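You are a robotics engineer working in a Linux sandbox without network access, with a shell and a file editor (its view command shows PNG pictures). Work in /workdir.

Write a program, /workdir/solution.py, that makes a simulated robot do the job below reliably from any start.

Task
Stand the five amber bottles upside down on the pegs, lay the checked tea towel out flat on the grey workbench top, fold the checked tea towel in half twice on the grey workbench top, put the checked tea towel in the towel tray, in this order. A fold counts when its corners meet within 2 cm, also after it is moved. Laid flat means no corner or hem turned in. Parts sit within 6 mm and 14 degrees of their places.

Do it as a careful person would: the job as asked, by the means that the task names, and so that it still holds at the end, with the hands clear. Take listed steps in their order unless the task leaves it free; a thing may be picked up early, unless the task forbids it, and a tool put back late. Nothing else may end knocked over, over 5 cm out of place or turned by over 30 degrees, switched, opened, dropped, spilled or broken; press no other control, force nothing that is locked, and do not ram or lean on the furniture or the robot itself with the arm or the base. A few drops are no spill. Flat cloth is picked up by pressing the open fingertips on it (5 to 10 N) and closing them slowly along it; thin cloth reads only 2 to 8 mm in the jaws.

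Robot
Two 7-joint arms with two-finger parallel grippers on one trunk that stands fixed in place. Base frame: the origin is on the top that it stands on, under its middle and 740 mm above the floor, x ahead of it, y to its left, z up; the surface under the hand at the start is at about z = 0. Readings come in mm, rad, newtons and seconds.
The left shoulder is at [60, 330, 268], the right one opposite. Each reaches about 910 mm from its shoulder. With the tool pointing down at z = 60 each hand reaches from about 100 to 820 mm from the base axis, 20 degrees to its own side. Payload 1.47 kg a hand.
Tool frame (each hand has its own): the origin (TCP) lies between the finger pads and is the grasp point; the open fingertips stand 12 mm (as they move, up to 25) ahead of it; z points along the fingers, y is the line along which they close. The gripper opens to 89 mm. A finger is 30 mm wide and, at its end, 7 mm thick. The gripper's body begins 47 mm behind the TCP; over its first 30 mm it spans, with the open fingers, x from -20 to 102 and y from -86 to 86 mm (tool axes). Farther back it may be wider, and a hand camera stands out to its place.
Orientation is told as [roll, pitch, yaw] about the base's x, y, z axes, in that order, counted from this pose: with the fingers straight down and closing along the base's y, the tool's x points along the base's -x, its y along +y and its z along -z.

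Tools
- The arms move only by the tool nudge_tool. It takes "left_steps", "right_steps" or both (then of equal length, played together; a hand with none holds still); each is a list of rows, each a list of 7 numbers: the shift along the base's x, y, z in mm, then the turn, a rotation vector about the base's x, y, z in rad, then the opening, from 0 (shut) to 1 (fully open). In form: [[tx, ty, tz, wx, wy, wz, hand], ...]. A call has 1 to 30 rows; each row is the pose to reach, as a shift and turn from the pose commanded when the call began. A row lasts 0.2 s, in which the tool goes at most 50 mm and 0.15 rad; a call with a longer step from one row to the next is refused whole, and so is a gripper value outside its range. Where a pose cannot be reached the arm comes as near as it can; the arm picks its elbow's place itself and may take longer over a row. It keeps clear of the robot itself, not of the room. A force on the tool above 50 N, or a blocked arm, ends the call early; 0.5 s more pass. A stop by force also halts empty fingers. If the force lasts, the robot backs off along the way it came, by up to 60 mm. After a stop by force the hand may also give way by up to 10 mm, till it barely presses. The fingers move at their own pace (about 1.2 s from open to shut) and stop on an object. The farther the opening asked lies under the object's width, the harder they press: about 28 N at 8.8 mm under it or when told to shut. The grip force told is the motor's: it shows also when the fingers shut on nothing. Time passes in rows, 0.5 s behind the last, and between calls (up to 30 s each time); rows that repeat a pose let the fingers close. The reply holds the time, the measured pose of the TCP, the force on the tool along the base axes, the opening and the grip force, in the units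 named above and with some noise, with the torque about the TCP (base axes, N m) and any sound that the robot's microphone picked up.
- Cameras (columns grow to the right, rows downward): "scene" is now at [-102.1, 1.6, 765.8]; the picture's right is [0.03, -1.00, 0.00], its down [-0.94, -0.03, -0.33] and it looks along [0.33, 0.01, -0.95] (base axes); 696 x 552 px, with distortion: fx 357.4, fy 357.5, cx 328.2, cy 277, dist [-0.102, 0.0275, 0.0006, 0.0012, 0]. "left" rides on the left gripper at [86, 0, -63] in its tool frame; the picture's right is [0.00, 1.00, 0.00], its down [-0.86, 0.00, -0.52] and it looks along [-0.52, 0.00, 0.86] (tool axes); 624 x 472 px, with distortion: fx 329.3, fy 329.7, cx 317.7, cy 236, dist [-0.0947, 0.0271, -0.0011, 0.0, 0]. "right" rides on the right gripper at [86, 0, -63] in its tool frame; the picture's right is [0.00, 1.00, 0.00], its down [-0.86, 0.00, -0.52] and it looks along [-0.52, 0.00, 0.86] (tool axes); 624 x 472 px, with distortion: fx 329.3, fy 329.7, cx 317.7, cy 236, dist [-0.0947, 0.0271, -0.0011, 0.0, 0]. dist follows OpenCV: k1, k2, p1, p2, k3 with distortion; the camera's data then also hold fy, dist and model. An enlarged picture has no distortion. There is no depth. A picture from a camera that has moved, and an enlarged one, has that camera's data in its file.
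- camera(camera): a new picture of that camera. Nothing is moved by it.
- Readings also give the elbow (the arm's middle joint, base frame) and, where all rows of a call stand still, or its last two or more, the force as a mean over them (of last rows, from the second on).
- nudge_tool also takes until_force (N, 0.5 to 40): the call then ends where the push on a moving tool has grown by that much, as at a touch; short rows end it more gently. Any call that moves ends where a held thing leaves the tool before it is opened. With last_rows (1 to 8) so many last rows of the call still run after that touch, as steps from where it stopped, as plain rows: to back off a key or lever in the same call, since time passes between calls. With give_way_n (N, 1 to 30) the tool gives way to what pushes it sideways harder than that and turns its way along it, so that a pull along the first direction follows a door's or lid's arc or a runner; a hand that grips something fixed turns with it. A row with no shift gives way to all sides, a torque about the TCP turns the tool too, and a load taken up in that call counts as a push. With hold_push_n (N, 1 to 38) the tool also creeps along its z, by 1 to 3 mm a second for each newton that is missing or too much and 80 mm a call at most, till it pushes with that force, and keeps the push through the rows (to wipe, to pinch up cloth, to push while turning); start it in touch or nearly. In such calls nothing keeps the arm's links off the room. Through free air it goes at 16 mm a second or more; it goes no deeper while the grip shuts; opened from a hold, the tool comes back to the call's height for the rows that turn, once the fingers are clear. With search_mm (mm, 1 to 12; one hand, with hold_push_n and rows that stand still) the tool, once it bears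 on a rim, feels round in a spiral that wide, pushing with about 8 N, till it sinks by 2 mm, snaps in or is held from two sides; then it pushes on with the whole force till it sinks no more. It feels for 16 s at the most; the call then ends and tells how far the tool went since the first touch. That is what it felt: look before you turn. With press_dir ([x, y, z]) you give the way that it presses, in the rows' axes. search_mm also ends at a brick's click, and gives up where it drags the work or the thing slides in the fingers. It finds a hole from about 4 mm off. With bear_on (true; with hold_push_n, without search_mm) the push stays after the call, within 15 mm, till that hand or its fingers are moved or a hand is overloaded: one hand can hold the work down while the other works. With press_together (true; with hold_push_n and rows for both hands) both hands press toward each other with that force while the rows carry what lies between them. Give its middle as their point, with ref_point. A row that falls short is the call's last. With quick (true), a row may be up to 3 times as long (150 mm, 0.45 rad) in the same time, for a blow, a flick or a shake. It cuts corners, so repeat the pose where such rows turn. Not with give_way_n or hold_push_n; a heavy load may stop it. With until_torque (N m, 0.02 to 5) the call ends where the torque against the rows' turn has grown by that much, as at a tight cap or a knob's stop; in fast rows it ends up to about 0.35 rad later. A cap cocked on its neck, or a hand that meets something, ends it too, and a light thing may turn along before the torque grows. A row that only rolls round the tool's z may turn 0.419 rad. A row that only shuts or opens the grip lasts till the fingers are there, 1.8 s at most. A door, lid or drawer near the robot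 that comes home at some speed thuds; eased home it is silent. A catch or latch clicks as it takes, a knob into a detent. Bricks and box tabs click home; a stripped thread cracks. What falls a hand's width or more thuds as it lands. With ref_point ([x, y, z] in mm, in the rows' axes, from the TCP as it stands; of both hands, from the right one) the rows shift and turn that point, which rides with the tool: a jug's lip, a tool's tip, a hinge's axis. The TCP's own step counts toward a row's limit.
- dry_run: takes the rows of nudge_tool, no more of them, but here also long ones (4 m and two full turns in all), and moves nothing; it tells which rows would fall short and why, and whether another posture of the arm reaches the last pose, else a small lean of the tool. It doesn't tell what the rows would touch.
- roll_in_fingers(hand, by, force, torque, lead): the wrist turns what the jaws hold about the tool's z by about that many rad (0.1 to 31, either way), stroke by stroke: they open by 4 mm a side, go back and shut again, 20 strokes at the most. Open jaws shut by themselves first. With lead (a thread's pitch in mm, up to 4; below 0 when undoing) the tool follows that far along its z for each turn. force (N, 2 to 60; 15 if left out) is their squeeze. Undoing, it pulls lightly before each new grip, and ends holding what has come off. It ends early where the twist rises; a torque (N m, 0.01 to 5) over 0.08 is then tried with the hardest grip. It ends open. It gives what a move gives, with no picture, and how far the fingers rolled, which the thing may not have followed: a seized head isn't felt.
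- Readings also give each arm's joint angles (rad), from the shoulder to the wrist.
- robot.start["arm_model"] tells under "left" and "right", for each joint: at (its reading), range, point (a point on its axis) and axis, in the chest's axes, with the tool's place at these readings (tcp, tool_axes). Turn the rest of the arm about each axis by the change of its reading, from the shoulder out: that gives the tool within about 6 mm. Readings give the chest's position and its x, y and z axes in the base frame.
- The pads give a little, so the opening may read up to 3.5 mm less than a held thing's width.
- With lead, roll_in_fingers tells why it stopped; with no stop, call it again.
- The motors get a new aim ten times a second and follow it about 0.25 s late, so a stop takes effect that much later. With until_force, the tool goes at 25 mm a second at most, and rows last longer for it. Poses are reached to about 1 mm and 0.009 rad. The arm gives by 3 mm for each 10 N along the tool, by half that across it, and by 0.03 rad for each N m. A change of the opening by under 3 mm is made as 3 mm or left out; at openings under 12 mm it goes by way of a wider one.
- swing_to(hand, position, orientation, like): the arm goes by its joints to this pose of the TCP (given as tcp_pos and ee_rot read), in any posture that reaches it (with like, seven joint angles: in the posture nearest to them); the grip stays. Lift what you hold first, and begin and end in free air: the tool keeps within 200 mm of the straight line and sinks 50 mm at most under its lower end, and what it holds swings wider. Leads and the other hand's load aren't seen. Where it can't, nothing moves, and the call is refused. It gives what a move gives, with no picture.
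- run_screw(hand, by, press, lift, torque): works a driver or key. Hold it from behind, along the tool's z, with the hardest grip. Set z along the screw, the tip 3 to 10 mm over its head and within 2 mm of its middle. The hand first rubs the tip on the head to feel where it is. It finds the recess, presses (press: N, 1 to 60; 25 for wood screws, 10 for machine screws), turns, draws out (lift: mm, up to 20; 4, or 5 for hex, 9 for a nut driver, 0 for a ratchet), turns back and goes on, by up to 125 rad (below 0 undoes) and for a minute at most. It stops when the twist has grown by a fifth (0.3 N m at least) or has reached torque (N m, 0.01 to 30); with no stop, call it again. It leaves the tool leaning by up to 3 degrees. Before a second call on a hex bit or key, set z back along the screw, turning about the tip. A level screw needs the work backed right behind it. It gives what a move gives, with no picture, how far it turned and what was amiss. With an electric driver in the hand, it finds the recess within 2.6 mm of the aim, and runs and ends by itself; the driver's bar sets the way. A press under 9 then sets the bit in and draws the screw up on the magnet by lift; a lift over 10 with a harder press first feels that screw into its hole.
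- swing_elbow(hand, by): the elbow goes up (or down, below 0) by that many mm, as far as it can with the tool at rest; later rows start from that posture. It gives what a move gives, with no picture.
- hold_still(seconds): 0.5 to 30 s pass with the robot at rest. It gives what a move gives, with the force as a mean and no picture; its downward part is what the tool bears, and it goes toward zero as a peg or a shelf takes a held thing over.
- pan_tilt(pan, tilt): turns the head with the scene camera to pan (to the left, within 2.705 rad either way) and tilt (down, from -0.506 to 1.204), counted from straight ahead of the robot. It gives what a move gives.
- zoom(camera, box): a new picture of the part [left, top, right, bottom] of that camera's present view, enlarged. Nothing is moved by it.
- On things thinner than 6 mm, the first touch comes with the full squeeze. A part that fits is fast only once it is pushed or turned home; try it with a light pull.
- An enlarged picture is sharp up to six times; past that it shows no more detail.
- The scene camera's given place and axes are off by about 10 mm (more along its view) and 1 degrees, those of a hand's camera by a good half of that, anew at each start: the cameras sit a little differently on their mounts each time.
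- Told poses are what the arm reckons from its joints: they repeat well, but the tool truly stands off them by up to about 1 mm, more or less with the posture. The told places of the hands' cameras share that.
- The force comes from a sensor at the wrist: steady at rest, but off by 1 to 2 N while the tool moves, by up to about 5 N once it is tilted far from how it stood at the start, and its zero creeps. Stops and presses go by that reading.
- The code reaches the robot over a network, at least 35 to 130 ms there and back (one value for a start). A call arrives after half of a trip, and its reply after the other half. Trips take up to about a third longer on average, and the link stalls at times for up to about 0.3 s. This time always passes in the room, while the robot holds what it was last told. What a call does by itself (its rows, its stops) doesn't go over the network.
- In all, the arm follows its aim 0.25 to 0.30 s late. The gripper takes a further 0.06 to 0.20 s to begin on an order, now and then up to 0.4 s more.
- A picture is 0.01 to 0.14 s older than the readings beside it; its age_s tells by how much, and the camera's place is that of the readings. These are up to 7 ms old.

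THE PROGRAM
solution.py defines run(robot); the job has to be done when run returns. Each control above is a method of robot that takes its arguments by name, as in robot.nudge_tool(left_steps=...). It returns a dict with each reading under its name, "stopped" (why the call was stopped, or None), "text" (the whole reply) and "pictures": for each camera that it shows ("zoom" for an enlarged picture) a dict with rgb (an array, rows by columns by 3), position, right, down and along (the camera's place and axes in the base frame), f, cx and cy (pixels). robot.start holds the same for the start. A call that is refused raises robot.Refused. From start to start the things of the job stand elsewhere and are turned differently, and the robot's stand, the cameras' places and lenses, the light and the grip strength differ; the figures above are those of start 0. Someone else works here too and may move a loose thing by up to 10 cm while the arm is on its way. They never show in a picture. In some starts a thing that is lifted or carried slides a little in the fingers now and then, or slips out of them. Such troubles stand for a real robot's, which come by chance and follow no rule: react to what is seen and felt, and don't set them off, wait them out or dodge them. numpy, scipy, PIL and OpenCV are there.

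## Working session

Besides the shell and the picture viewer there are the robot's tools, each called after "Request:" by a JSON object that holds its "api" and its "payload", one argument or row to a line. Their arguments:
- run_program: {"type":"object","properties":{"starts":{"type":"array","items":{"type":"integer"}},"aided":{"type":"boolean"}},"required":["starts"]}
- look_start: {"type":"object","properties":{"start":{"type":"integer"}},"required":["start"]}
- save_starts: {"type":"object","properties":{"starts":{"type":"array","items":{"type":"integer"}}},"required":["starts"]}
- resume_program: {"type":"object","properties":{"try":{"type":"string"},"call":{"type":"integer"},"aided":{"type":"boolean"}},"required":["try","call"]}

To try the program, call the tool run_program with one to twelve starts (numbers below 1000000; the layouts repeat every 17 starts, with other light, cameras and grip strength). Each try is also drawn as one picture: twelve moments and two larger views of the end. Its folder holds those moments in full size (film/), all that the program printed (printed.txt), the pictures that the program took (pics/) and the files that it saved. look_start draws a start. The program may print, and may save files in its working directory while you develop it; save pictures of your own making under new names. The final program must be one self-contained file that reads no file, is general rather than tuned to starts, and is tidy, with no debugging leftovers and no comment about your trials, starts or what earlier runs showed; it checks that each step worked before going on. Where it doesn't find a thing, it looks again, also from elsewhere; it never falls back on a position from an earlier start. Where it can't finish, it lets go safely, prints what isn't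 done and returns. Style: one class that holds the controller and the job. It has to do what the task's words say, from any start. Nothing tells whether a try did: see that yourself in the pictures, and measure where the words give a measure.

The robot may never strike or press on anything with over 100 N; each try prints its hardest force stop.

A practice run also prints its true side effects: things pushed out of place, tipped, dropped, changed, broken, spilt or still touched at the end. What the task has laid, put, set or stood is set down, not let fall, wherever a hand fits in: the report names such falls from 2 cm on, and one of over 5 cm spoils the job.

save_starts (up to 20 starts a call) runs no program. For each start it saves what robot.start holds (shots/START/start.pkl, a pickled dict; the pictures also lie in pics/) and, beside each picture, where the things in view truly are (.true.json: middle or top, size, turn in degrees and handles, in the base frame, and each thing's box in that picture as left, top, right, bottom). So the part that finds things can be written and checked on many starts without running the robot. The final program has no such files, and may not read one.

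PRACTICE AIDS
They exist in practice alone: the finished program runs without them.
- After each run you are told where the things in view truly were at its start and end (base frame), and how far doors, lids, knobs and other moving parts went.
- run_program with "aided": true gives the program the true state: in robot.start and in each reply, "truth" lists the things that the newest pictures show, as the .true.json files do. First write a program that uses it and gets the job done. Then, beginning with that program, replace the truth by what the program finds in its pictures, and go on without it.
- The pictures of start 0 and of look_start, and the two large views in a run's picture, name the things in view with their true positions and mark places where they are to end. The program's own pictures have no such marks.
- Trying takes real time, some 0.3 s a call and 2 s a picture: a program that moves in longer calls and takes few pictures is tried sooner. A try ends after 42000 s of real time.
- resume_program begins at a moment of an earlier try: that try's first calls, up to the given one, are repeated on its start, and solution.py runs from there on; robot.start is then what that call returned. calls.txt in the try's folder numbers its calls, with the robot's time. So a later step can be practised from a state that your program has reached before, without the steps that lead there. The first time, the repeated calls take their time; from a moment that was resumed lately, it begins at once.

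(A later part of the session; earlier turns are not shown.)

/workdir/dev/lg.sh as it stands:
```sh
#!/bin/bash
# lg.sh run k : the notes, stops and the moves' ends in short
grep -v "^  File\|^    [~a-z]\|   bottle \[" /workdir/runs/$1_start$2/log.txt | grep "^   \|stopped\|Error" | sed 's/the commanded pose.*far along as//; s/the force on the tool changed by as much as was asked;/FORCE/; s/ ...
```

Request:
{"api": "run_program", "payload": {
  "starts": [1,8,12,3,10,4,6,11,2,14,15,16],
  "aided": true
}}

```text
start 1: the program ran to its end; ended at 266 s after 159 calls; force stops 0; side effects: none; picture: runs/023_start1/film.png
truly, at the start (base frame, mm): draining rack middle [242.0, -357.0, 49.0], turned -90.0 degrees; amber bottle middle [464.0, -487.0, 27.0], turned 91.0 degrees; amber bottle middle [462.0, -432.0, 27.0], turned 91.0 degrees; amber bottle middle [461.0, -380.0, 27.0], turned 91.0 degrees; amber bottle middle [460.0, -328.0, 27.0], turned 91.0 degrees; amber bottle middle [459.0, -279.0, 27.0], turned 91.0 degrees; checked tea towel middle [263.0, 8.0, 21.0], its own corners [[270.0, -131.0, 1.0], [324.0, -11.0, 2.0], [210.0, 95.0, 1.0], [187.0, -40.0, 6.0]], 25% lying open; grey workbench top top [123.0, -72.0, 0.0], turned 90.0 degrees; towel tray top [302.0, 237.0, 4.0], turned 82.0 degrees; painted t-shirt middle [160.0, -656.0, 32.0], its own corners (two of the hem, then the upper outer ends) [[239.0, -652.0, 1.0], [167.0, -660.0, 1.0], [111.0, -558.0, 1.0], [215.0, -733.0, 1.0]], the middle of its top edge [76.0, -634.0, 5.0], 21% lying open
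truly, at the end (base frame, mm): draining rack middle [242.0, -357.0, 49.0], turned -90.0 degrees; amber bottle middle [232.0, -253.0, 82.0], turned 105.0 degrees; amber bottle middle [231.0, -305.0, 81.0], turned 92.0 degrees; amber bottle middle [230.0, -357.0, 81.0], turned 78.0 degrees; amber bottle middle [232.0, -408.0, 81.0], turned 73.0 degrees; amber bottle middle [230.0, -461.0, 81.0], turned 45.0 degrees; checked tea towel middle [263.0, 8.0, 21.0], its own corners [[270.0, -131.0, 1.0], [324.0, -11.0, 2.0], [210.0, 95.0, 1.0], [187.0, -40.0, 6.0]], 25% lying open; grey workbench top top [123.0, -72.0, 0.0], turned 90.0 degrees; towel tray top [302.0, 237.0, 4.0], turned 82.0 degrees; rinsing board middle [387.0, -383.0, 8.0], turned 91.0 degrees; towel tray middle [302.0, 237.0, 13.0], turned 82.0 degrees

start 8: the program ran to its end; ended at 176 s after 111 calls; force stops 0; side effects: none; picture: runs/023_start8/film.png
truly, at the start (base frame, mm): draining rack middle [240.0, -384.0, 50.0], turned -96.0 degrees; amber bottle middle [453.0, -493.0, 27.0], turned 91.0 degrees; amber bottle middle [452.0, -438.0, 27.0], turned 91.0 degrees; amber bottle middle [451.0, -386.0, 27.0], turned 91.0 degrees; amber bottle middle [450.0, -334.0, 27.0], turned 91.0 degrees; amber bottle middle [449.0, -285.0, 27.0], turned 91.0 degrees; checked tea towel middle [261.0, 10.0, 19.0], its own corners [[270.0, -132.0, 1.0], [325.0, -11.0, 2.0], [210.0, 99.0, 1.0], [189.0, -33.0, 1.0]], 27% lying open; grey workbench top top [123.0, -72.0, 0.0], turned 90.0 degrees; towel tray top [307.0, 286.0, 4.0], turned 85.0 degrees; rinsing board middle [377.0, -389.0, 8.0], turned 91.0 degrees
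truly, at the end (base frame, mm): draining rack middle [240.0, -384.0, 50.0], turned -96.0 degrees; amber bottle middle [219.0, -488.0, 81.0], turned 55.0 degrees; amber bottle middle [225.0, -437.0, 82.0], turned 78.0 degrees; amber bottle middle [230.0, -386.0, 83.0], turned 92.0 degrees; amber bottle middle [450.0, -334.0, 27.0], turned 91.0 degrees; amber bottle middle [449.0, -285.0, 27.0], turned 91.0 degrees; checked tea towel middle [261.0, 10.0, 19.0], its own corners [[270.0, -132.0, 1.0], [325.0, -11.0, 2.0], [210.0, 99.0, 1.0], [189.0, -33.0, 1.0]], 27% lying open; grey workbench top top [123.0, -72.0, 0.0], turned 90.0 degrees; towel tray top [307.0, 286.0, 4.0], turned 85.0 degrees; rinsing board middle [377.0, -389.0, 8.0], turned 91.0 degrees; painted t-shirt middle [160.0, -656.0, 32.0], its own corners (two of the hem, then the upper outer ends) [[239.0, -652.0, 1.0], [167.0, -660.0, 1.0], [111.0, -558.0, 1.0], [215.0, -733.0, 1.0]], the middle of its top edge [76.0, -634.0, 5.0], 21% lying open; towel tray middle [307.0, 286.0, 13.0], turned 85.0 degrees
solution.py", line 1133, in _dev_call
    r = _call(self, name, **kw)
  File "solution.py", line 347, in call
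    reply = getattr(self.robot, name)(**arguments)
           ~~~~~~~~~~~~^^
Refused: it found no way there; nothing moved

start 12: the program ran to its end; ended at 252 s after 159 calls; force stops 0; side effects: none; picture: runs/023_start12/film.png
truly, at the start (base frame, mm): draining rack middle [369.0, -359.0, 52.0], turned -86.0 degrees; amber bottle middle [464.0, -373.0, 27.0], turned 94.0 degrees; amber bottle middle [460.0, -318.0, 27.0], turned 94.0 degrees; amber bottle middle [457.0, -266.0, 27.0], turned 94.0 degrees; amber bottle middle [453.0, -214.0, 27.0], turned 94.0 degrees; amber bottle middle [450.0, -165.0, 27.0], turned 94.0 degrees; checked tea towel middle [261.0, 110.0, 19.0], its own corners [[270.0, -32.0, 1.0], [325.0, 89.0, 2.0], [210.0, 199.0, 1.0], [190.0, 66.0, 1.0]], 27% lying open; grey workbench top top [123.0, 28.0, 0.0], turned 90.0 degrees; towel tray top [354.0, 383.0, 4.0], turned 95.0 degrees; rinsing board middle [383.0, -272.0, 8.0], turned 94.0 degrees; towel tray middle [354.0, 383.0, 13.0], turned 95.0 degrees
truly, at the end (base frame, mm): draining rack middle [369.0, -359.0, 52.0], turned -86.0 degrees; amber bottle middle [375.0, -462.0, 85.0], turned 56.0 degrees; amber bottle middle [371.0, -413.0, 85.0], turned 132.0 degrees; amber bottle middle [367.0, -360.0, 85.0], turned 131.0 degrees; amber bottle middle [365.0, -308.0, 85.0], turned 147.0 degrees; amber bottle middle [360.0, -257.0, 85.0], turned 130.0 degrees; checked tea towel middle [261.0, 110.0, 19.0], its own corners [[270.0, -32.0, 1.0], [325.0, 89.0, 2.0], [210.0, 199.0, 1.0], [190.0, 66.0, 1.0]], 27% lying open; grey workbench top top [123.0, 28.0, 0.0], turned 90.0 degrees; towel tray top [354.0, 383.0, 4.0], turned 95.0 degrees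; rinsing board middle [383.0, -272.0, 8.0], turned 94.0 degrees; towel tray middle [354.0, 383.0, 13.0], turned 95.0 degrees

start 3: the program ran to its end; ended at 280 s after 170 calls; force stops 0; side effects: none; picture: runs/023_start3/film.png
truly, at the start (base frame, mm): draining rack middle [264.0, -240.0, 52.0], turned 164.0 degrees; amber bottle middle [453.0, -377.0, 27.0], turned 87.0 degrees; amber bottle middle [456.0, -322.0, 27.0], turned 87.0 degrees; amber bottle middle [459.0, -270.0, 27.0], turned 87.0 degrees; amber bottle middle [462.0, -218.0, 27.0], turned 87.0 degrees; amber bottle middle [465.0, -169.0, 27.0], turned 87.0 degrees; checked tea towel middle [261.0, 110.0, 19.0], its own corners [[270.0, -32.0, 1.0], [325.0, 89.0, 2.0], [210.0, 199.0, 1.0], [190.0, 66.0, 1.0]], 27% lying open; grey workbench top top [123.0, 28.0, 0.0], turned 90.0 degrees; towel tray top [324.0, 399.0, 4.0], turned 91.0 degrees; rinsing board middle [385.0, -267.0, 8.0], turned 87.0 degrees; towel tray middle [324.0, 399.0, 13.0], turned 91.0 degrees
truly, at the end (base frame, mm): draining rack middle [264.0, -240.0, 51.0], turned 165.0 degrees; amber bottle middle [164.0, -212.0, 85.0], turned 126.0 degrees; amber bottle middle [213.0, -227.0, 85.0], turned 135.0 degrees; amber bottle middle [265.0, -239.0, 85.0], turned 124.0 degrees; amber bottle middle [314.0, -255.0, 85.0], turned 115.0 degrees; amber bottle middle [366.0, -268.0, 85.0], turned 92.0 degrees; checked tea towel middle [261.0, 110.0, 19.0], its own corners [[270.0, -32.0, 1.0], [325.0, 89.0, 2.0], [210.0, 199.0, 1.0], [190.0, 66.0, 1.0]], 27% lying open; grey workbench top top [123.0, 28.0, 0.0], turned 90.0 degrees; towel tray top [324.0, 399.0, 4.0], turned 91.0 degrees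; rinsing board middle [385.0, -267.0, 8.0], turned 87.0 degrees; towel tray middle [324.0, 399.0, 13.0], turned 91.0 degrees

start 10: the program ran to its end; ended at 267 s after 170 calls; force stops 0; side effects: none; picture: runs/023_start10/film.png
truly, at the start (base frame, mm): draining rack middle [226.0, -207.0, 52.0], turned -173.0 degrees; amber bottle middle [418.0, -381.0, 27.0], turned 87.0 degrees; amber bottle middle [421.0, -326.0, 27.0], turned 87.0 degrees; amber bottle middle [423.0, -274.0, 27.0], turned 87.0 degrees; amber bottle middle [426.0, -222.0, 27.0], turned 87.0 degrees; amber bottle middle [428.0, -173.0, 27.0], turned 87.0 degrees; checked tea towel middle [263.0, 109.0, 22.0], its own corners [[271.0, -31.0, 1.0], [325.0, 91.0, 2.0], [214.0, 199.0, 14.0], [201.0, 62.0, 1.0]], 26% lying open; grey workbench top top [123.0, 28.0, 0.0], turned 90.0 degrees; towel tray top [340.0, 331.0, 4.0], turned 102.0 degrees; rinsing board middle [349.0, -272.0, 8.0], turned 87.0 degrees; towel tray middle [340.0, 331.0, 13.0], turned 102.0 degrees
truly, at the end (base frame, mm): draining rack middle [223.0, -207.0, 51.0], turned -173.0 degrees; amber bottle middle [116.0, -219.0, 78.0], turned 129.0 degrees; amber bottle middle [170.0, -214.0, 81.0], turned 136.0 degrees; amber bottle middle [221.0, -206.0, 85.0], turned 137.0 degrees; amber bottle middle [272.0, -201.0, 88.0], turned 148.0 degrees; amber bottle middle [321.0, -195.0, 92.0], turned 107.0 degrees; checked tea towel middle [263.0, 109.0, 22.0], its own corners [[271.0, -31.0, 1.0], [325.0, 91.0, 2.0], [214.0, 199.0, 14.0], [201.0, 62.0, 1.0]], 26% lying open; grey workbench top top [123.0, 28.0, 0.0], turned 90.0 degrees; towel tray top [340.0, 331.0, 4.0], turned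 102.0 degrees; rinsing board middle [349.0, -272.0, 8.0], turned 87.0 degrees; towel tray middle [340.0, 331.0, 13.0], turned 102.0 degrees

start 4: the program ran to its end; ended at 253 s after 164 calls; force stops 0; side effects: none; picture: runs/023_start4/film.png
truly, at the start (base frame, mm): draining rack middle [242.0, -185.0, 52.0], turned -79.0 degrees; amber bottle middle [372.0, -376.0, 27.0], turned 81.0 degrees; amber bottle middle [381.0, -322.0, 27.0], turned 81.0 degrees; amber bottle middle [389.0, -270.0, 27.0], turned 81.0 degrees; amber bottle middle [398.0, -219.0, 27.0], turned 81.0 degrees; amber bottle middle [405.0, -171.0, 27.0], turned 81.0 degrees; checked tea towel middle [261.0, 110.0, 19.0], its own corners [[270.0, -32.0, 1.0], [325.0, 89.0, 2.0], [211.0, 198.0, 1.0], [188.0, 65.0, 2.0]], 27% lying open; grey workbench top top [123.0, 28.0, 0.0], turned 90.0 degrees; towel tray top [313.0, 382.0, 4.0], turned 101.0 degrees; towel tray middle [313.0, 382.0, 13.0], turned 101.0 degrees; rinsing board middle [316.0, -260.0, 8.0], turned 81.0 degrees
truly, at the end (base frame, mm): draining rack middle [242.0, -185.0, 52.0], turned -79.0 degrees; amber bottle middle [262.0, -288.0, 85.0], turned 94.0 degrees; amber bottle middle [250.0, -236.0, 85.0], turned 95.0 degrees; amber bottle middle [242.0, -183.0, 85.0], turned 66.0 degrees; amber bottle middle [231.0, -133.0, 85.0], turned 51.0 degrees; amber bottle middle [221.0, -84.0, 85.0], turned 129.0 degrees; checked tea towel middle [261.0, 110.0, 19.0], its own corners [[270.0, -32.0, 1.0], [325.0, 89.0, 2.0], [211.0, 198.0, 1.0], [188.0, 65.0, 2.0]], 27% lying open; grey workbench top top [123.0, 28.0, 0.0], turned 90.0 degrees; towel tray top [313.0, 382.0, 4.0], turned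 101.0 degrees; towel tray middle [313.0, 382.0, 13.0], turned 101.0 degrees; rinsing board middle [316.0, -260.0, 8.0], turned 81.0 degrees

start 6: the program ran to its end; ended at 250 s after 159 calls; force stops 0; side effects: none; picture: runs/023_start6/film.png
truly, at the start (base frame, mm): draining rack middle [248.0, -208.0, 52.0], turned 81.0 degrees; amber bottle middle [425.0, -388.0, 27.0], turned 88.0 degrees; amber bottle middle [427.0, -333.0, 27.0], turned 88.0 degrees; amber bottle middle [429.0, -281.0, 27.0], turned 88.0 degrees; amber bottle middle [431.0, -229.0, 27.0], turned 88.0 degrees; amber bottle middle [433.0, -180.0, 27.0], turned 88.0 degrees; checked tea towel middle [265.0, 106.0, 23.0], its own corners [[269.0, -32.0, 1.0], [325.0, 91.0, 2.0], [207.0, 201.0, 16.0], [185.0, 74.0, 1.0]], 22% lying open; grey workbench top top [123.0, 28.0, 0.0], turned 90.0 degrees; towel tray top [311.0, 337.0, 4.0], turned 99.0 degrees; rinsing board middle [355.0, -279.0, 8.0], turned 88.0 degrees; towel tray middle [311.0, 337.0, 13.0], turned 99.0 degrees
truly, at the end (base frame, mm): draining rack middle [248.0, -208.0, 52.0], turned 81.0 degrees; amber bottle middle [263.0, -103.0, 85.0], turned 117.0 degrees; amber bottle middle [255.0, -157.0, 85.0], turned 128.0 degrees; amber bottle middle [247.0, -208.0, 85.0], turned 125.0 degrees; amber bottle middle [238.0, -260.0, 85.0], turned 129.0 degrees; amber bottle middle [230.0, -310.0, 85.0], turned 81.0 degrees; checked tea towel middle [265.0, 106.0, 23.0], its own corners [[269.0, -32.0, 1.0], [325.0, 91.0, 2.0], [207.0, 201.0, 16.0], [185.0, 74.0, 1.0]], 22% lying open; grey workbench top top [123.0, 28.0, 0.0], turned 90.0 degrees; towel tray top [311.0, 337.0, 4.0],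 turned 99.0 degrees; rinsing board middle [355.0, -279.0, 8.0], turned 88.0 degrees; towel tray middle [311.0, 337.0, 13.0], turned 99.0 degrees

start 11: the program ran to its end; ended at 251 s after 162 calls; force stops 0; side effects: none; picture: runs/023_start11/film.png
truly, at the start (base frame, mm): draining rack middle [240.0, -349.0, 52.0], turned 56.0 degrees; amber bottle middle [411.0, -487.0, 27.0], turned 78.0 degrees; amber bottle middle [422.0, -433.0, 27.0], turned 78.0 degrees; amber bottle middle [432.0, -382.0, 27.0], turned 78.0 degrees; amber bottle middle [443.0, -332.0, 27.0], turned 78.0 degrees; amber bottle middle [453.0, -284.0, 27.0], turned 78.0 degrees; checked tea towel middle [261.0, 10.0, 19.0], its own corners [[270.0, -132.0, 1.0], [325.0, -11.0, 2.0], [210.0, 98.0, 1.0], [189.0, -33.0, 1.0]], 27% lying open; grey workbench top top [123.0, -72.0, 0.0], turned 90.0 degrees; towel tray top [309.0, 267.0, 4.0], turned 91.0 degrees; rinsing board middle [360.0, -369.0, 8.0], turned 78.0 degrees; painted t-shirt middle [160.0, -656.0, 32.0], its own corners (two of the hem, then the upper outer ends) [[239.0, -652.0, 1.0], [167.0, -660.0, 1.0], [111.0, -558.0, 1.0], [215.0, -733.0, 1.0]], the middle of its top edge [76.0, -634.0, 5.0], 21% lying open; towel tray middle [309.0, 267.0, 13.0], turned 91.0 degrees
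truly, at the end (base frame, mm): draining rack middle [240.0, -349.0, 52.0], turned 56.0 degrees; amber bottle middle [180.0, -434.0, 85.0], turned 38.0 degrees; amber bottle middle [213.0, -392.0, 85.0], turned 100.0 degrees; amber bottle middle [241.0, -350.0, 85.0], turned 92.0 degrees; amber bottle middle [270.0, -306.0, 85.0], turned 85.0 degrees; amber bottle middle [301.0, -262.0, 85.0], turned 100.0 degrees; checked tea towel middle [261.0, 10.0, 19.0], its own corners [[270.0, -132.0, 1.0], [325.0, -11.0, 2.0], [210.0, 98.0, 1.0], [189.0, -33.0, 1.0]], 27% lying open; grey workbench top top [123.0, -72.0, 0.0], turned 90.0 degrees; towel tray top [309.0, 267.0, 4.0], turned 91.0 degrees; rinsing board middle [360.0, -369.0, 8.0], turned 78.0 degrees; towel tray middle [309.0, 267.0, 13.0], turned 91.0 degrees

start 2: the program ran to its end; ended at 219 s after 148 calls; force stops 0; side effects: none; picture: runs/023_start2/film.png
truly, at the start (base frame, mm): draining rack middle [308.0, -229.0, 52.0], turned -98.0 degrees; amber bottle middle [415.0, -406.0, 27.0], turned 82.0 degrees; amber bottle middle [423.0, -351.0, 27.0], turned 82.0 degrees; amber bottle middle [431.0, -300.0, 27.0], turned 82.0 degrees; amber bottle middle [438.0, -248.0, 27.0], turned 82.0 degrees; amber bottle middle [445.0, -200.0, 27.0], turned 82.0 degrees; checked tea towel middle [261.0, 110.0, 19.0], its own corners [[270.0, -32.0, 1.0], [325.0, 89.0, 2.0], [211.0, 198.0, 1.0], [190.0, 63.0, 1.0]], 27% lying open; grey workbench top top [123.0, 28.0, 0.0], turned 90.0 degrees; towel tray top [348.0, 373.0, 4.0], turned 94.0 degrees; rinsing board middle [357.0, -290.0, 8.0], turned 82.0 degrees; towel tray middle [348.0, 373.0, 13.0], turned 94.0 degrees
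truly, at the end (base frame, mm): draining rack middle [308.0, -229.0, 52.0], turned -98.0 degrees; amber bottle middle [415.0, -405.0, 27.0], turned 82.0 degrees; amber bottle middle [423.0, -351.0, 27.0], turned 82.0 degrees; amber bottle middle [431.0, -300.0, 27.0], turned 82.0 degrees; amber bottle middle [438.0, -249.0, 27.0], turned 82.0 degrees; amber bottle middle [446.0, -199.0, 26.0], turned 80.0 degrees; checked tea towel middle [261.0, 110.0, 19.0], its own corners [[270.0, -32.0, 1.0], [325.0, 89.0, 2.0], [211.0, 198.0, 1.0], [190.0, 63.0, 1.0]], 27% lying open; grey workbench top top [123.0, 28.0, 0.0], turned 90.0 degrees; towel tray top [348.0, 373.0, 4.0], turned 94.0 degrees; rinsing board middle [357.0, -290.0, 8.0], turned 82.0 degrees; towel tray middle [348.0, 373.0, 13.0], turned 94.0 degrees
Traceback (most recent call last):
  File "solution.py", line 1153, in run
    experiment(job)
    ~~~~~~~~~~^^^^^
  File "solution.py", line 1197, in experiment
    job.stand_bottles()
    ~~~~~~~~~~~~~~~~~^^
  File "solution.py", line 888, in stand_bottles
    raise RuntimeError("%d bottles are not on their pegs" % len(self.free_pegs()))
RuntimeError: 5 bottles are not on their pegs

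start 14: the program ran to its end; ended at 249 s after 159 calls; force stops 0; side effects: none; picture: runs/023_start14/film.png
truly, at the start (base frame, mm): draining rack middle [292.0, -387.0, 52.0], turned -103.0 degrees; amber bottle middle [437.0, -467.0, 27.0], turned 90.0 degrees; amber bottle middle [437.0, -413.0, 27.0], turned 90.0 degrees; amber bottle middle [437.0, -361.0, 27.0], turned 90.0 degrees; amber bottle middle [437.0, -309.0, 27.0], turned 90.0 degrees; amber bottle middle [437.0, -259.0, 27.0], turned 90.0 degrees; checked tea towel middle [261.0, 10.0, 19.0], its own corners [[270.0, -132.0, 1.0], [325.0, -11.0, 2.0], [210.0, 99.0, 1.0], [189.0, -33.0, 1.0]], 27% lying open; grey workbench top top [123.0, -72.0, 0.0], turned 90.0 degrees; towel tray top [318.0, 278.0, 4.0], turned 94.0 degrees; rinsing board middle [363.0, -362.0, 8.0], turned 90.0 degrees; painted t-shirt middle [160.0, -656.0, 32.0], its own corners (two of the hem, then the upper outer ends) [[239.0, -652.0, 1.0], [167.0, -660.0, 1.0], [111.0, -558.0, 1.0], [215.0, -733.0, 1.0]], the middle of its top edge [76.0, -634.0, 5.0], 21% lying open; towel tray middle [318.0, 278.0, 13.0], turned 94.0 degrees
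truly, at the end (base frame, mm): draining rack middle [292.0, -387.0, 52.0], turned -103.0 degrees; amber bottle middle [267.0, -488.0, 85.0], turned 42.0 degrees; amber bottle middle [278.0, -439.0, 85.0], turned 114.0 degrees; amber bottle middle [292.0, -388.0, 85.0], turned 109.0 degrees; amber bottle middle [303.0, -337.0, 85.0], turned 120.0 degrees; amber bottle middle [317.0, -284.0, 85.0], turned 113.0 degrees; checked tea towel middle [261.0, 10.0, 19.0], its own corners [[270.0, -132.0, 1.0], [325.0, -11.0, 2.0], [210.0, 99.0, 1.0], [189.0, -33.0, 1.0]], 27% lying open; grey workbench top top [123.0, -72.0, 0.0], turned 90.0 degrees; towel tray top [318.0, 278.0, 4.0], turned 94.0 degrees; rinsing board middle [363.0, -362.0, 8.0], turned 90.0 degrees; towel tray middle [318.0, 278.0, 13.0], turned 94.0 degrees

start 15: the program ran to its end; ended at 254 s after 161 calls; force stops 0; side effects: none; picture: runs/023_start15/film.png
truly, at the start (base frame, mm): draining rack middle [237.0, -182.0, 52.0], turned 78.0 degrees; amber bottle middle [440.0, -367.0, 27.0], turned 100.0 degrees; amber bottle middle [431.0, -313.0, 27.0], turned 100.0 degrees; amber bottle middle [422.0, -261.0, 27.0], turned 100.0 degrees; amber bottle middle [414.0, -210.0, 27.0], turned 100.0 degrees; amber bottle middle [405.0, -162.0, 27.0], turned 100.0 degrees; checked tea towel middle [261.0, 110.0, 19.0], its own corners [[270.0, -32.0, 1.0], [325.0, 89.0, 2.0], [210.0, 199.0, 1.0], [190.0, 66.0, 1.0]], 27% lying open; grey workbench top top [123.0, 28.0, 0.0], turned 90.0 degrees; towel tray top [361.0, 438.0, 4.0], turned 88.0 degrees; rinsing board middle [350.0, -275.0, 8.0], turned 100.0 degrees; towel tray middle [361.0, 438.0, 13.0], turned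 88.0 degrees
truly, at the end (base frame, mm): draining rack middle [237.0, -182.0, 52.0], turned 77.0 degrees; amber bottle middle [212.0, -283.0, 85.0], turned 95.0 degrees; amber bottle middle [223.0, -234.0, 85.0], turned 116.0 degrees; amber bottle middle [237.0, -182.0, 85.0], turned 126.0 degrees; amber bottle middle [247.0, -132.0, 85.0], turned 144.0 degrees; amber bottle middle [260.0, -81.0, 85.0], turned 131.0 degrees; checked tea towel middle [261.0, 110.0, 19.0], its own corners [[270.0, -32.0, 1.0], [325.0, 89.0, 2.0], [210.0, 199.0, 1.0], [190.0, 66.0, 1.0]], 27% lying open; grey workbench top top [123.0, 28.0, 0.0], turned 90.0 degrees; towel tray top [361.0, 438.0, 4.0], turned 88.0 degrees; towel tray middle [361.0, 438.0, 13.0], turned 88.0 degrees; rinsing board middle [350.0, -275.0, 8.0], turned 100.0 degrees

start 16: the program ran to its end; ended at 260 s after 159 calls; force stops 0; side effects: none; picture: runs/023_start16/film.png
truly, at the start (base frame, mm): draining rack middle [256.0, -252.0, 52.0], turned 101.0 degrees; amber bottle middle [413.0, -369.0, 27.0], turned 82.0 degrees; amber bottle middle [421.0, -315.0, 27.0], turned 82.0 degrees; amber bottle middle [429.0, -263.0, 27.0], turned 82.0 degrees; amber bottle middle [436.0, -212.0, 27.0], turned 82.0 degrees; amber bottle middle [443.0, -163.0, 27.0], turned 82.0 degrees; checked tea towel middle [261.0, 110.0, 19.0], its own corners [[270.0, -32.0, 1.0], [325.0, 89.0, 2.0], [210.0, 199.0, 1.0], [190.0, 66.0, 1.0]], 27% lying open; grey workbench top top [123.0, 28.0, 0.0], turned 90.0 degrees; towel tray top [328.0, 350.0, 4.0], turned 79.0 degrees; rinsing board middle [355.0, -254.0, 8.0], turned 82.0 degrees; towel tray middle [328.0, 350.0, 13.0], turned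 79.0 degrees
truly, at the end (base frame, mm): draining rack middle [255.0, -252.0, 52.0], turned 101.0 degrees; amber bottle middle [275.0, -355.0, 85.0], turned 72.0 degrees; amber bottle middle [266.0, -303.0, 85.0], turned 142.0 degrees; amber bottle middle [256.0, -253.0, 85.0], turned 154.0 degrees; amber bottle middle [243.0, -202.0, 85.0], turned 156.0 degrees; amber bottle middle [235.0, -151.0, 85.0], turned 137.0 degrees; checked tea towel middle [261.0, 110.0, 19.0], its own corners [[270.0, -32.0, 1.0], [325.0, 89.0, 2.0], [210.0, 199.0, 1.0], [190.0, 66.0, 1.0]], 27% lying open; grey workbench top top [123.0, 28.0, 0.0], turned 90.0 degrees; towel tray top [328.0, 350.0, 4.0], turned 79.0 degrees; rinsing board middle [355.0, -254.0, 8.0], turned 82.0 degrees; towel tray middle [328.0, 350.0, 13.0], turned 79.0 degrees
```

```bash
cd /workdir; dev/lg.sh 023 2 120 | head -32; echo ======; grep "^#" runs/023_start2/log.txt | sed -n 32,50p | cut -c1-190; echo =====8; grep "^#" runs/023_start8/log.txt | tail -4 | cut -c1-200;  grep -A12 Traceback runs/023_start8/log.txt | grep File | cut -c1-80; echo ====10; dev/lg.sh 023 10 120 | grep -v order
```

```text
   head [1.54, 4.91, -6.8] [-8.42, 1.17, 11.03] 0.01 [0.26, 0.69]
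   rack True [307.01, -229.89, 93.8, 1.43, -0.01, 0.0] [1.0, 1.0, 1.0]
   cal [1.7, 5.76, -6.38, 0.0, -0.0, -0.0] [307.03, -229.69, 93.85, 1.43, -0.01, 0.0]
   filled []
   order [0, 1, 2, 3, 4] [16.0, 1.0, -1.0, 4.0, 4.0]
   order [4, 3, 2, 1, 0] [16.0, 4.0, 16.0, 4.0, 4.0]
   order [0, 1, 2, 3, 4] [16.0, 16.0, 4.0, 4.0, 16.0]
   order [4, 3, 2, 1, 0] [16.0, 14.0, 14.0, 16.0, 16.0]
   plan 4 16 [22.0, -148.16]
#36 straddle nudge t=49.4 r9 stopped in row 11 (right hand): FORCE   r[412.7, -190.4, 43.2][0.002, 0.384, 2.988] F[-1.7,
#39 straddle nudge t=53.2 r8 stopped in row 5 (right hand): FORCE  t r[411.8, -191.8, 43.1][0.004, 0.375, 2.988] F[-1.8,
   order [0, 1, 2, 3, 4] [16.0, 1.0, -2.0, 4.0, 4.0]
   order [4, 3, 2, 1, 0] [16.0, 4.0, 16.0, 4.0, 4.0]
   order [0, 1, 2, 3, 4] [16.0, 16.0, 4.0, 4.0, 16.0]
   order [4, 3, 2, 1, 0] [16.0, 14.0, 14.0, 16.0, 16.0]
   plan 4 16 [22.0, -148.16]
#51 straddle nudge t=73.0 r11 stopped in row 11 (right hand): FORCE   r[412.0, -192.1, 42.6][0.005, 0.381, 2.957] F[-1.0
#54 straddle nudge t=76.7 r7 stopped in row 5 (right hand): FORCE  t r[411.9, -192.1, 43.1][0.005, 0.379, 2.957] F[-1.2,
   order [0, 1, 2, 3, 4] [16.0, 1.0, -2.0, 4.0, 4.0]
   order [4, 3, 2, 1, 0] [16.0, 4.0, 16.0, 4.0, 4.0]
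   order [0, 1, 2, 3, 4] [16.0, 16.0, 4.0, 4.0, 16.0]
   order [4, 3, 2, 1, 0] [16.0, 14.0, 14.0, 16.0, 16.0]
   plan 4 16 [22.0, -148.16]
#66 straddle nudge t=96.7 r10 stopped in row 11 (right hand): FORCE   r[412.7, -191.9, 43.3][-0.002, 0.386, 2.956] F[-1.
#69 straddle nudge t=100.4 r7 stopped in row 5 (right hand): FORCE  t r[412.8, -191.5, 43.2][0.004, 0.382, 2.957] F[-1.3
   order [0, 1, 2, 3, 4] [16.0, 1.0, -2.0, 4.0, 4.0]
   order [4, 3, 2, 1, 0] [16.0, 4.0, 16.0, 4.0, 4.0]
   order [0, 1, 2, 3, 4] [16.0, 16.0, 4.0, 4.0, 16.0]
   order [4, 3, 2, 1, 0] [16.0, 14.0, 14.0, 16.0, 16.0]
   plan 4 16 [22.0, -148.16]
#81 straddle nudge t=120.0 r10 stopped in row 11 (right hand): FORCE   r[412.3, -192.1, 43.0][0.002, 0.378, 2.955] F[-1.
#84 straddle nudge t=123.7 r7 stopped in row 5 (right hand): FORCE  t r[412.8, -191.9, 43.4][0.003, 0.379, 2.957] F[-0.7
======
#32 pick_bottle swing t=42.3 r10  r[413.4, -195.7, 239.7][0.0, 0.0, 2.993] F[0.0, -0.3, 0.0] w88.8 q[0.47, -0.32, -0.1, 2.33, -0.03, 1.13, 0.54]
#33 pick_bottle nudge t=44.7 r6  r[412.1, -195.0, 121.1][0.004, 0.452, 2.995] F[-0.5, 0.5, 0.2] w50.0 q[0.21, -0.3, 0.18, 2.82, -0.66, 0.29, 1.15]
#34 pick_bottle camer t=44.7 r1  
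#35 straddle nudge t=46.6 r4  r[412.0, -192.3, 80.9][-0.002, 0.386, 2.986] F[-0.3, 0.2, 0.1] w42.0 q[0.12, -0.14, 0.23, 2.79, -0.78, 0.22, 1.25]
#36 straddle nudge t=49.4 r9 stopped in row 11 (right hand): the force on the tool changed by as much as was asked; the commanded pose now lies on the row's line, as far along as  r[412.7, -
#37 straddle nudge t=50.2 r4  r[412.6, -190.7, 44.2][-0.002, 0.386, 2.986] F[-0.4, 0.2, 0.0] w42.0 q[0.03, 0.03, 0.26, 2.7, -1.26, 0.18, 1.67]
#38 straddle nudge t=51.5 r5  r[412.1, -194.7, 50.5][-0.002, 0.386, 2.986] F[-0.4, 0.3, -0.1] w38.9 q[0.03, -0.0, 0.26, 2.73, -1.18, 0.17, 1.59]
#39 straddle nudge t=53.2 r8 stopped in row 5 (right hand): the force on the tool changed by as much as was asked; the commanded pose now lies on the row's line, as far along as t r[411.8, -
#40 straddle nudge t=54.0 r3  r[412.1, -192.3, 44.6][0.001, 0.377, 2.988] F[-0.3, 0.3, -0.1] w38.9 q[0.03, 0.02, 0.26, 2.71, -1.22, 0.18, 1.62]
#41 straddle nudge t=55.2 r3  r[412.3, -194.7, 50.1][0.0, 0.386, 2.986] F[-0.4, 0.6, -0.1] w38.9 q[0.03, -0.0, 0.26, 2.73, -1.19, 0.17, 1.6]
#42 rise nudge t=58.4 r10  r[412.5, -194.6, 249.6][0.002, 0.003, 2.993] F[0.0, 0.0, -0.1] w38.9 q[0.44, -0.33, -0.06, 2.31, -0.02, 1.16, 0.54]
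#43 stand_bottles nudge t=60.6 r6  r[411.5, -194.5, 249.7][0.0, 0.005, 2.986] F[0.0, 0.2, 0.0] w88.8 q[0.43, -0.33, -0.06, 2.31, -0.02, 1.16, 0.55]
#44 find_bottles camer t=60.6 r2  
#45 find_bottles nudge t=62.1 r4  r[412.7, -295.3, 250.0][0.0, -0.002, 3.138] F[0.0, 0.1, -0.1] w88.8 q[0.35, -0.42, -0.22, 2.37, -0.1, 1.18, 0.19]
#46 find_bottles camer t=62.1 r1  
#47 pick_bottle swing t=66.6 r12  r[413.7, -193.7, 239.6][0.002, -0.003, 2.96] F[0.1, -0.1, -0.1] w88.8 q[0.5, -0.31, -0.12, 2.32, -0.04, 1.13, 0.59]
#48 pick_bottle nudge t=68.2 r5  r[412.9, -193.9, 120.6][-0.004, 0.454, 2.953] F[-0.6, 0.4, 0.1] w49.6 q[0.2, -0.3, 0.2, 2.81, -0.68, 0.3, 1.21]
#49 pick_bottle camer t=68.2 r1  
#50 straddle nudge t=70.1 r6  r[413.0, -191.7, 81.4][0.0, 0.389, 2.956] F[-0.5, 0.5, 0.0] w41.6 q[0.13, -0.14, 0.23, 2.78, -0.8, 0.23, 1.3]
=====8
#107 lower nudge t=171.8 r5  r[243.2, -384.2, 121.0][0.014, -0.742, 3.136] F[0.1, 0.1, -0.7] w36.0 q[0.83, 0.97, -1.32, 2.22, -2.66, -1.4, 2.19]
#108 stand_bottle nudge t=172.8 r3  r[243.0, -384.2, 121.0][0.014, -0.742, 3.136] F[0.0, 0.0, -0.1] w42.0 q[0.83, 0.97, -1.32, 2.22, -2.66, -1.4, 2.19]
#109 stand_bottle nudge t=174.7 r5  r[220.6, -384.3, 237.9][0.014, -0.74, 3.137] F[-0.2, -0.3, -0.6] w42.0 q[1.05, 0.78, -1.65, 2.23, -2.91, -1.57, 2.21]
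#110 stand_bottle nudge t=176.3 r4  r[220.5, -384.3, 237.5][0.014, -0.742, 3.136] F[0.0, -0.2, 0.0] w88.8 q[1.05, 0.79, -1.65, 2.23, -2.91, -1.57, 2.21]
  File "solution.py", line 1153, in run
  File "solution.py", line 1197, in experiment
  File "solution.py", line 883, in stand_bottles
  File "solution.py", line 871, in stand_bottle
====10
   head [-6.82, 1.09, 6.5] [-6.49, 4.46, -2.16] -0.0 [0.2, 0.52]
   rack True [224.9, -205.92, 93.58, 0.12, -0.0, 0.01] [0.99, 1.0, 1.0]
   cal [3.53, 0.98, 4.96, -0.0, -0.0, -0.0] [225.41, -206.32, 94.36, 0.12, 0.0, 0.0]
   filled []
   plan 0 -2.05 [18.0, -125.19]
#38 rise nudge t=51.0 r6 stopped in row 5 (right hand): the held thing left the tool; the commanded pose is now the meas
   plan 0 -2.05 [18.0, -125.19]
   held [-1.27, 0.42, -0.02, -0.24, 0.01] 1.0
   close [0.94, -0.4, 1.81, 0.0, 0.0, 0.0] 1.0
   held [-1.08, -0.48, 0.01, -0.11, 0.0] 1.0
   rack False [219.57, -205.92, 94.12, 0.12, 0.07, -0.01] [1.0, 1.0, 1.0]
   filled [0]
   plan 1 12.81 [26.0, -138.52]
   held [0.64, -7.8, 0.12, 1.46, -0.03] 1.0
   close [0.64, -0.45, 1.45, 0.0, 0.0, 0.0] 1.0
   held [-1.03, 0.14, -0.0, 0.13, -0.02] 0.92
   rack False [219.65, -205.97, 94.31, 0.12, 0.07, 0.0] [1.0, 1.0, 1.0]
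   filled [0, 1]
   plan 2 16 [26.0, -136.16]
   held [-0.29, 1.11, 0.01, 0.06, -0.01] 1.0
   close [0.58, -0.72, 1.13, 0.0, 0.0, 0.0] 1.0
   held [-0.31, 0.51, 0.0, -0.2, -0.0] 0.92
   rack False [219.74, -205.88, 93.9, 0.12, 0.07, -0.0] [1.0, 1.0, 1.0]
   filled [0, 1, 2]
   plan 3 16 [22.0, -130.32]
   held [-5.46, -5.92, 0.0, 0.94, -0.02] 0.84
   close [0.42, -0.72, 1.17, 0.0, 0.0, 0.0] 1.0
   held [1.12, -7.47, 0.1, 1.88, -0.04] 0.96
   rack False [220.09, -207.06, 94.76, 0.13, 0.07, -0.01] [1.0, 1.0, 1.0]
   filled [0, 1, 2, 3]
   plan 4 16 [22.0, -158.52]
   held [-0.32, -0.01, 0.03, -0.64, 0.0] 1.0
   close [0.2, -0.08, 1.09, 0.0, 0.0, 0.0] 1.0
   held [-6.16, -3.18, 0.1, -0.69, 0.0] 0.72
   filled [0, 1, 2, 3, 4]
```

```bash
cd /workdir && for k in 1 12 3 4 6 11 14 15 16; do echo "== $k"; dev/lg.sh 023 $k 130 | grep "held\|stopped\|head" | sed 's/   held //; s/stopped in row/ROW/' | cut -c1-75 | tr '\n' ';' | sed 's/, /,/g'; echo; done
```

```text
== 1
   head [11.09,6.46,6.11] [-6.06,1.85,-3.33] 0.02 [0.22,0.54];[-0.72,1.37,-0.01,-0.3,-0.0] 1.0;[-0.91,2.38,-0.0,-0.17,-0.0] 1.0;[-0.92,1.68,-0.01,-0.46,-0.01] 1.0;[-0.75,1.1,-0.0,-0.34,-0.01] 1.0;[-0.87,1.95,-0.0,-0.6,-0.01] 1.0;[-0.39,0.68,-0.0,-0.05,-0.01] 1.0;[-0.23,0.44,0.01,-0.4,-0.02] 1.0;[-0.15,-0.25,-0.0,-0.43,-0.02] 1.0;[-0.94,0.91,-0.01,-0.9,0.0] 1.0;[-1.12,0.42,0.0,-0.98,0.01] 1.0;
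== 12
   head [0.57,5.14,-2.2] [-2.39,0.95,14.54] 0.01 [0.17,0.53];[-0.02,0.18,0.05,-0.69,0.01] 1.0;[-0.22,1.14,0.03,-0.19,0.0] 1.0;[-0.67,0.34,0.03,0.49,-0.0] 1.0;[-0.93,1.17,0.01,0.12,-0.0] 0.96;[-1.22,0.83,0.01,0.35,-0.0] 1.0;[-1.38,0.49,0.01,0.33,-0.01] 0.92;[0.23,1.03,0.03,0.46,-0.0] 1.0;[0.25,1.4,0.02,0.14,-0.01] 0.92;[-1.31,1.24,0.0,0.03,-0.0] 1.0;[-1.1,1.42,-0.01,0.12,0.0] 1.0;
== 3
   head [-1.09,4.67,-3.69] [8.34,3.11,8.0] 0.0 [0.27,0.61];[-0.11,-1.0,0.0,0.42,-0.0] 1.0;[0.06,-1.97,0.01,0.41,-0.0] 1.0;#63 rise nudge t=95.1 r8 ROW 5 (right hand): the held thing left the tool; ;[-0.86,-1.16,0.01,0.28,-0.0] 1.0;[-1.01,-1.31,0.01,0.31,-0.0] 1.0;[-0.45,-1.17,0.02,0.25,-0.0] 1.0;[-0.57,-1.89,0.0,0.09,-0.0] 1.0;[-1.15,-0.62,0.01,0.1,-0.02] 1.0;[-1.46,-0.4,-0.0,0.2,-0.02] 0.8;[-0.69,1.47,-0.01,-0.11,-0.0] 1.0;[0.59,-3.23,-0.01,0.89,-0.01] 0.92;
== 4
   head [-11.06,-6.32,7.21] [-5.27,3.71,1.98] -0.04 [0.3,0.74];[-0.42,0.08,0.03,-0.39,0.01] 1.0;[-0.61,1.29,0.02,-0.78,0.01] 1.0;[-0.02,0.15,0.06,-1.63,0.01] 0.92;[-0.52,1.43,0.0,-2.21,0.02] 0.92;[-0.28,0.45,0.01,-1.44,-0.0] 1.0;[-0.46,-1.28,0.14,-0.83,-0.01] 1.0;#94 lower nudge t=145.8 r6 ROW 5 (right hand): FORCE  t r[259.7,-193.7,16;[0.02,0.31,0.01,-0.9,-0.0] 0.96;[-0.91,-0.06,0.02,-0.8,-0.01] 1.0;[-1.42,0.32,0.02,-1.07,-0.01] 1.0;[-0.56,0.87,0.01,-1.14,-0.0] 1.0;[-0.38,0.33,0.02,-1.14,-0.01] 1.0;
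== 6
   head [2.0,-6.91,-0.95] [1.77,7.15,-5.58] -0.0 [0.27,0.55];[0.6,0.57,0.01,1.71,0.02] 1.0;[0.38,1.92,-0.0,1.08,0.03] 1.0;[-0.76,-1.08,0.0,2.12,-0.01] 1.0;[-0.8,-1.04,0.0,2.0,-0.01] 1.0;[-0.58,0.89,0.01,1.68,-0.0] 1.0;[-0.5,1.67,-0.01,1.67,-0.0] 1.0;[2.7,-12.05,0.18,-1.18,0.03] 0.96;[0.05,0.19,0.01,1.77,-0.0] 1.0;[-0.14,0.38,-0.01,1.28,0.01] 1.0;[1.91,-10.18,0.11,-1.73,0.05] 0.96;
== 11
   head [7.7,12.33,-17.64] [12.32,-0.39,3.64] 0.03 [0.25,0.66];[-0.75,2.5,-0.06,-0.87,-0.0] 1.0;[-1.48,0.18,-0.0,-0.81,-0.0] 1.0;[-1.0,2.53,-0.01,-0.92,-0.0] 1.0;[-0.59,5.5,-0.09,-0.59,-0.01] 1.0;[-1.28,3.1,-0.02,-0.79,0.0] 1.0;[-1.45,3.37,-0.02,-0.93,-0.0] 1.0;#111 straddle nudge t=168.7 r6 ROW 6 (right hand): the arm was blocked (arm;[-1.15,2.67,-0.02,-1.27,0.02] 1.0;[-1.51,3.24,-0.02,-1.04,0.02] 1.0;[-1.35,1.74,-0.02,-0.89,-0.0] 1.0;[-1.3,3.06,-0.04,-0.49,-0.0] 1.0;
== 14
   head [-2.7,-7.45,15.6] [-0.69,0.65,-29.23] 0.03 [0.17,0.54];[0.36,0.45,-0.0,0.09,0.01] 1.0;[-0.15,0.57,-0.01,0.22,0.01] 1.0;[-0.74,-0.25,-0.01,0.62,-0.01] 1.0;[0.06,-0.39,-0.01,0.82,-0.01] 0.96;[-0.06,0.77,-0.01,0.64,-0.01] 1.0;[-0.2,1.83,-0.01,0.49,-0.01] 1.0;[-0.12,0.95,-0.01,0.41,-0.01] 1.0;[-0.45,0.9,-0.0,0.29,-0.01] 1.0;[-0.1,0.66,-0.0,0.66,0.0] 1.0;[-0.16,0.48,-0.01,0.27,0.0] 1.0;
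== 15
   head [-13.25,5.52,15.25] [-2.61,4.26,-3.45] 0.02 [0.23,0.6];[-0.29,0.06,-0.0,0.35,0.01] 1.0;[-0.39,-0.34,0.01,0.59,0.01] 1.0;[0.06,-0.03,0.01,0.94,-0.01] 1.0;[-0.14,0.87,-0.0,0.67,-0.01] 1.0;[-0.02,-0.3,0.01,0.65,0.0] 1.0;[-0.14,0.76,0.01,-0.15,0.0] 1.0;[0.06,-0.3,0.01,0.66,-0.0] 1.0;[0.08,1.07,0.0,0.3,-0.0] 0.84;[0.02,0.06,0.02,0.58,-0.0] 1.0;[0.38,-0.19,0.0,0.72,-0.0] 0.84;
== 16
   head [-15.11,1.78,5.39] [19.74,0.02,-21.85] -0.08 [0.31,0.7];[-0.28,0.97,0.0,0.82,-0.0] 1.0;[0.14,-0.01,0.01,0.71,0.0] 1.0;[0.83,0.58,-0.0,0.72,-0.01] 1.0;[0.7,0.8,0.0,1.46,-0.02] 0.92;[0.6,1.04,-0.0,0.86,-0.03] 1.0;[0.79,0.87,0.01,1.06,-0.03] 0.96;[0.79,0.82,-0.01,0.95,-0.01] 1.0;[0.75,-0.44,0.0,0.32,-0.0] 1.0;[0.86,-0.19,0.01,0.62,-0.0] 1.0;[0.65,0.34,0.01,0.73,-0.0] 1.0;
```

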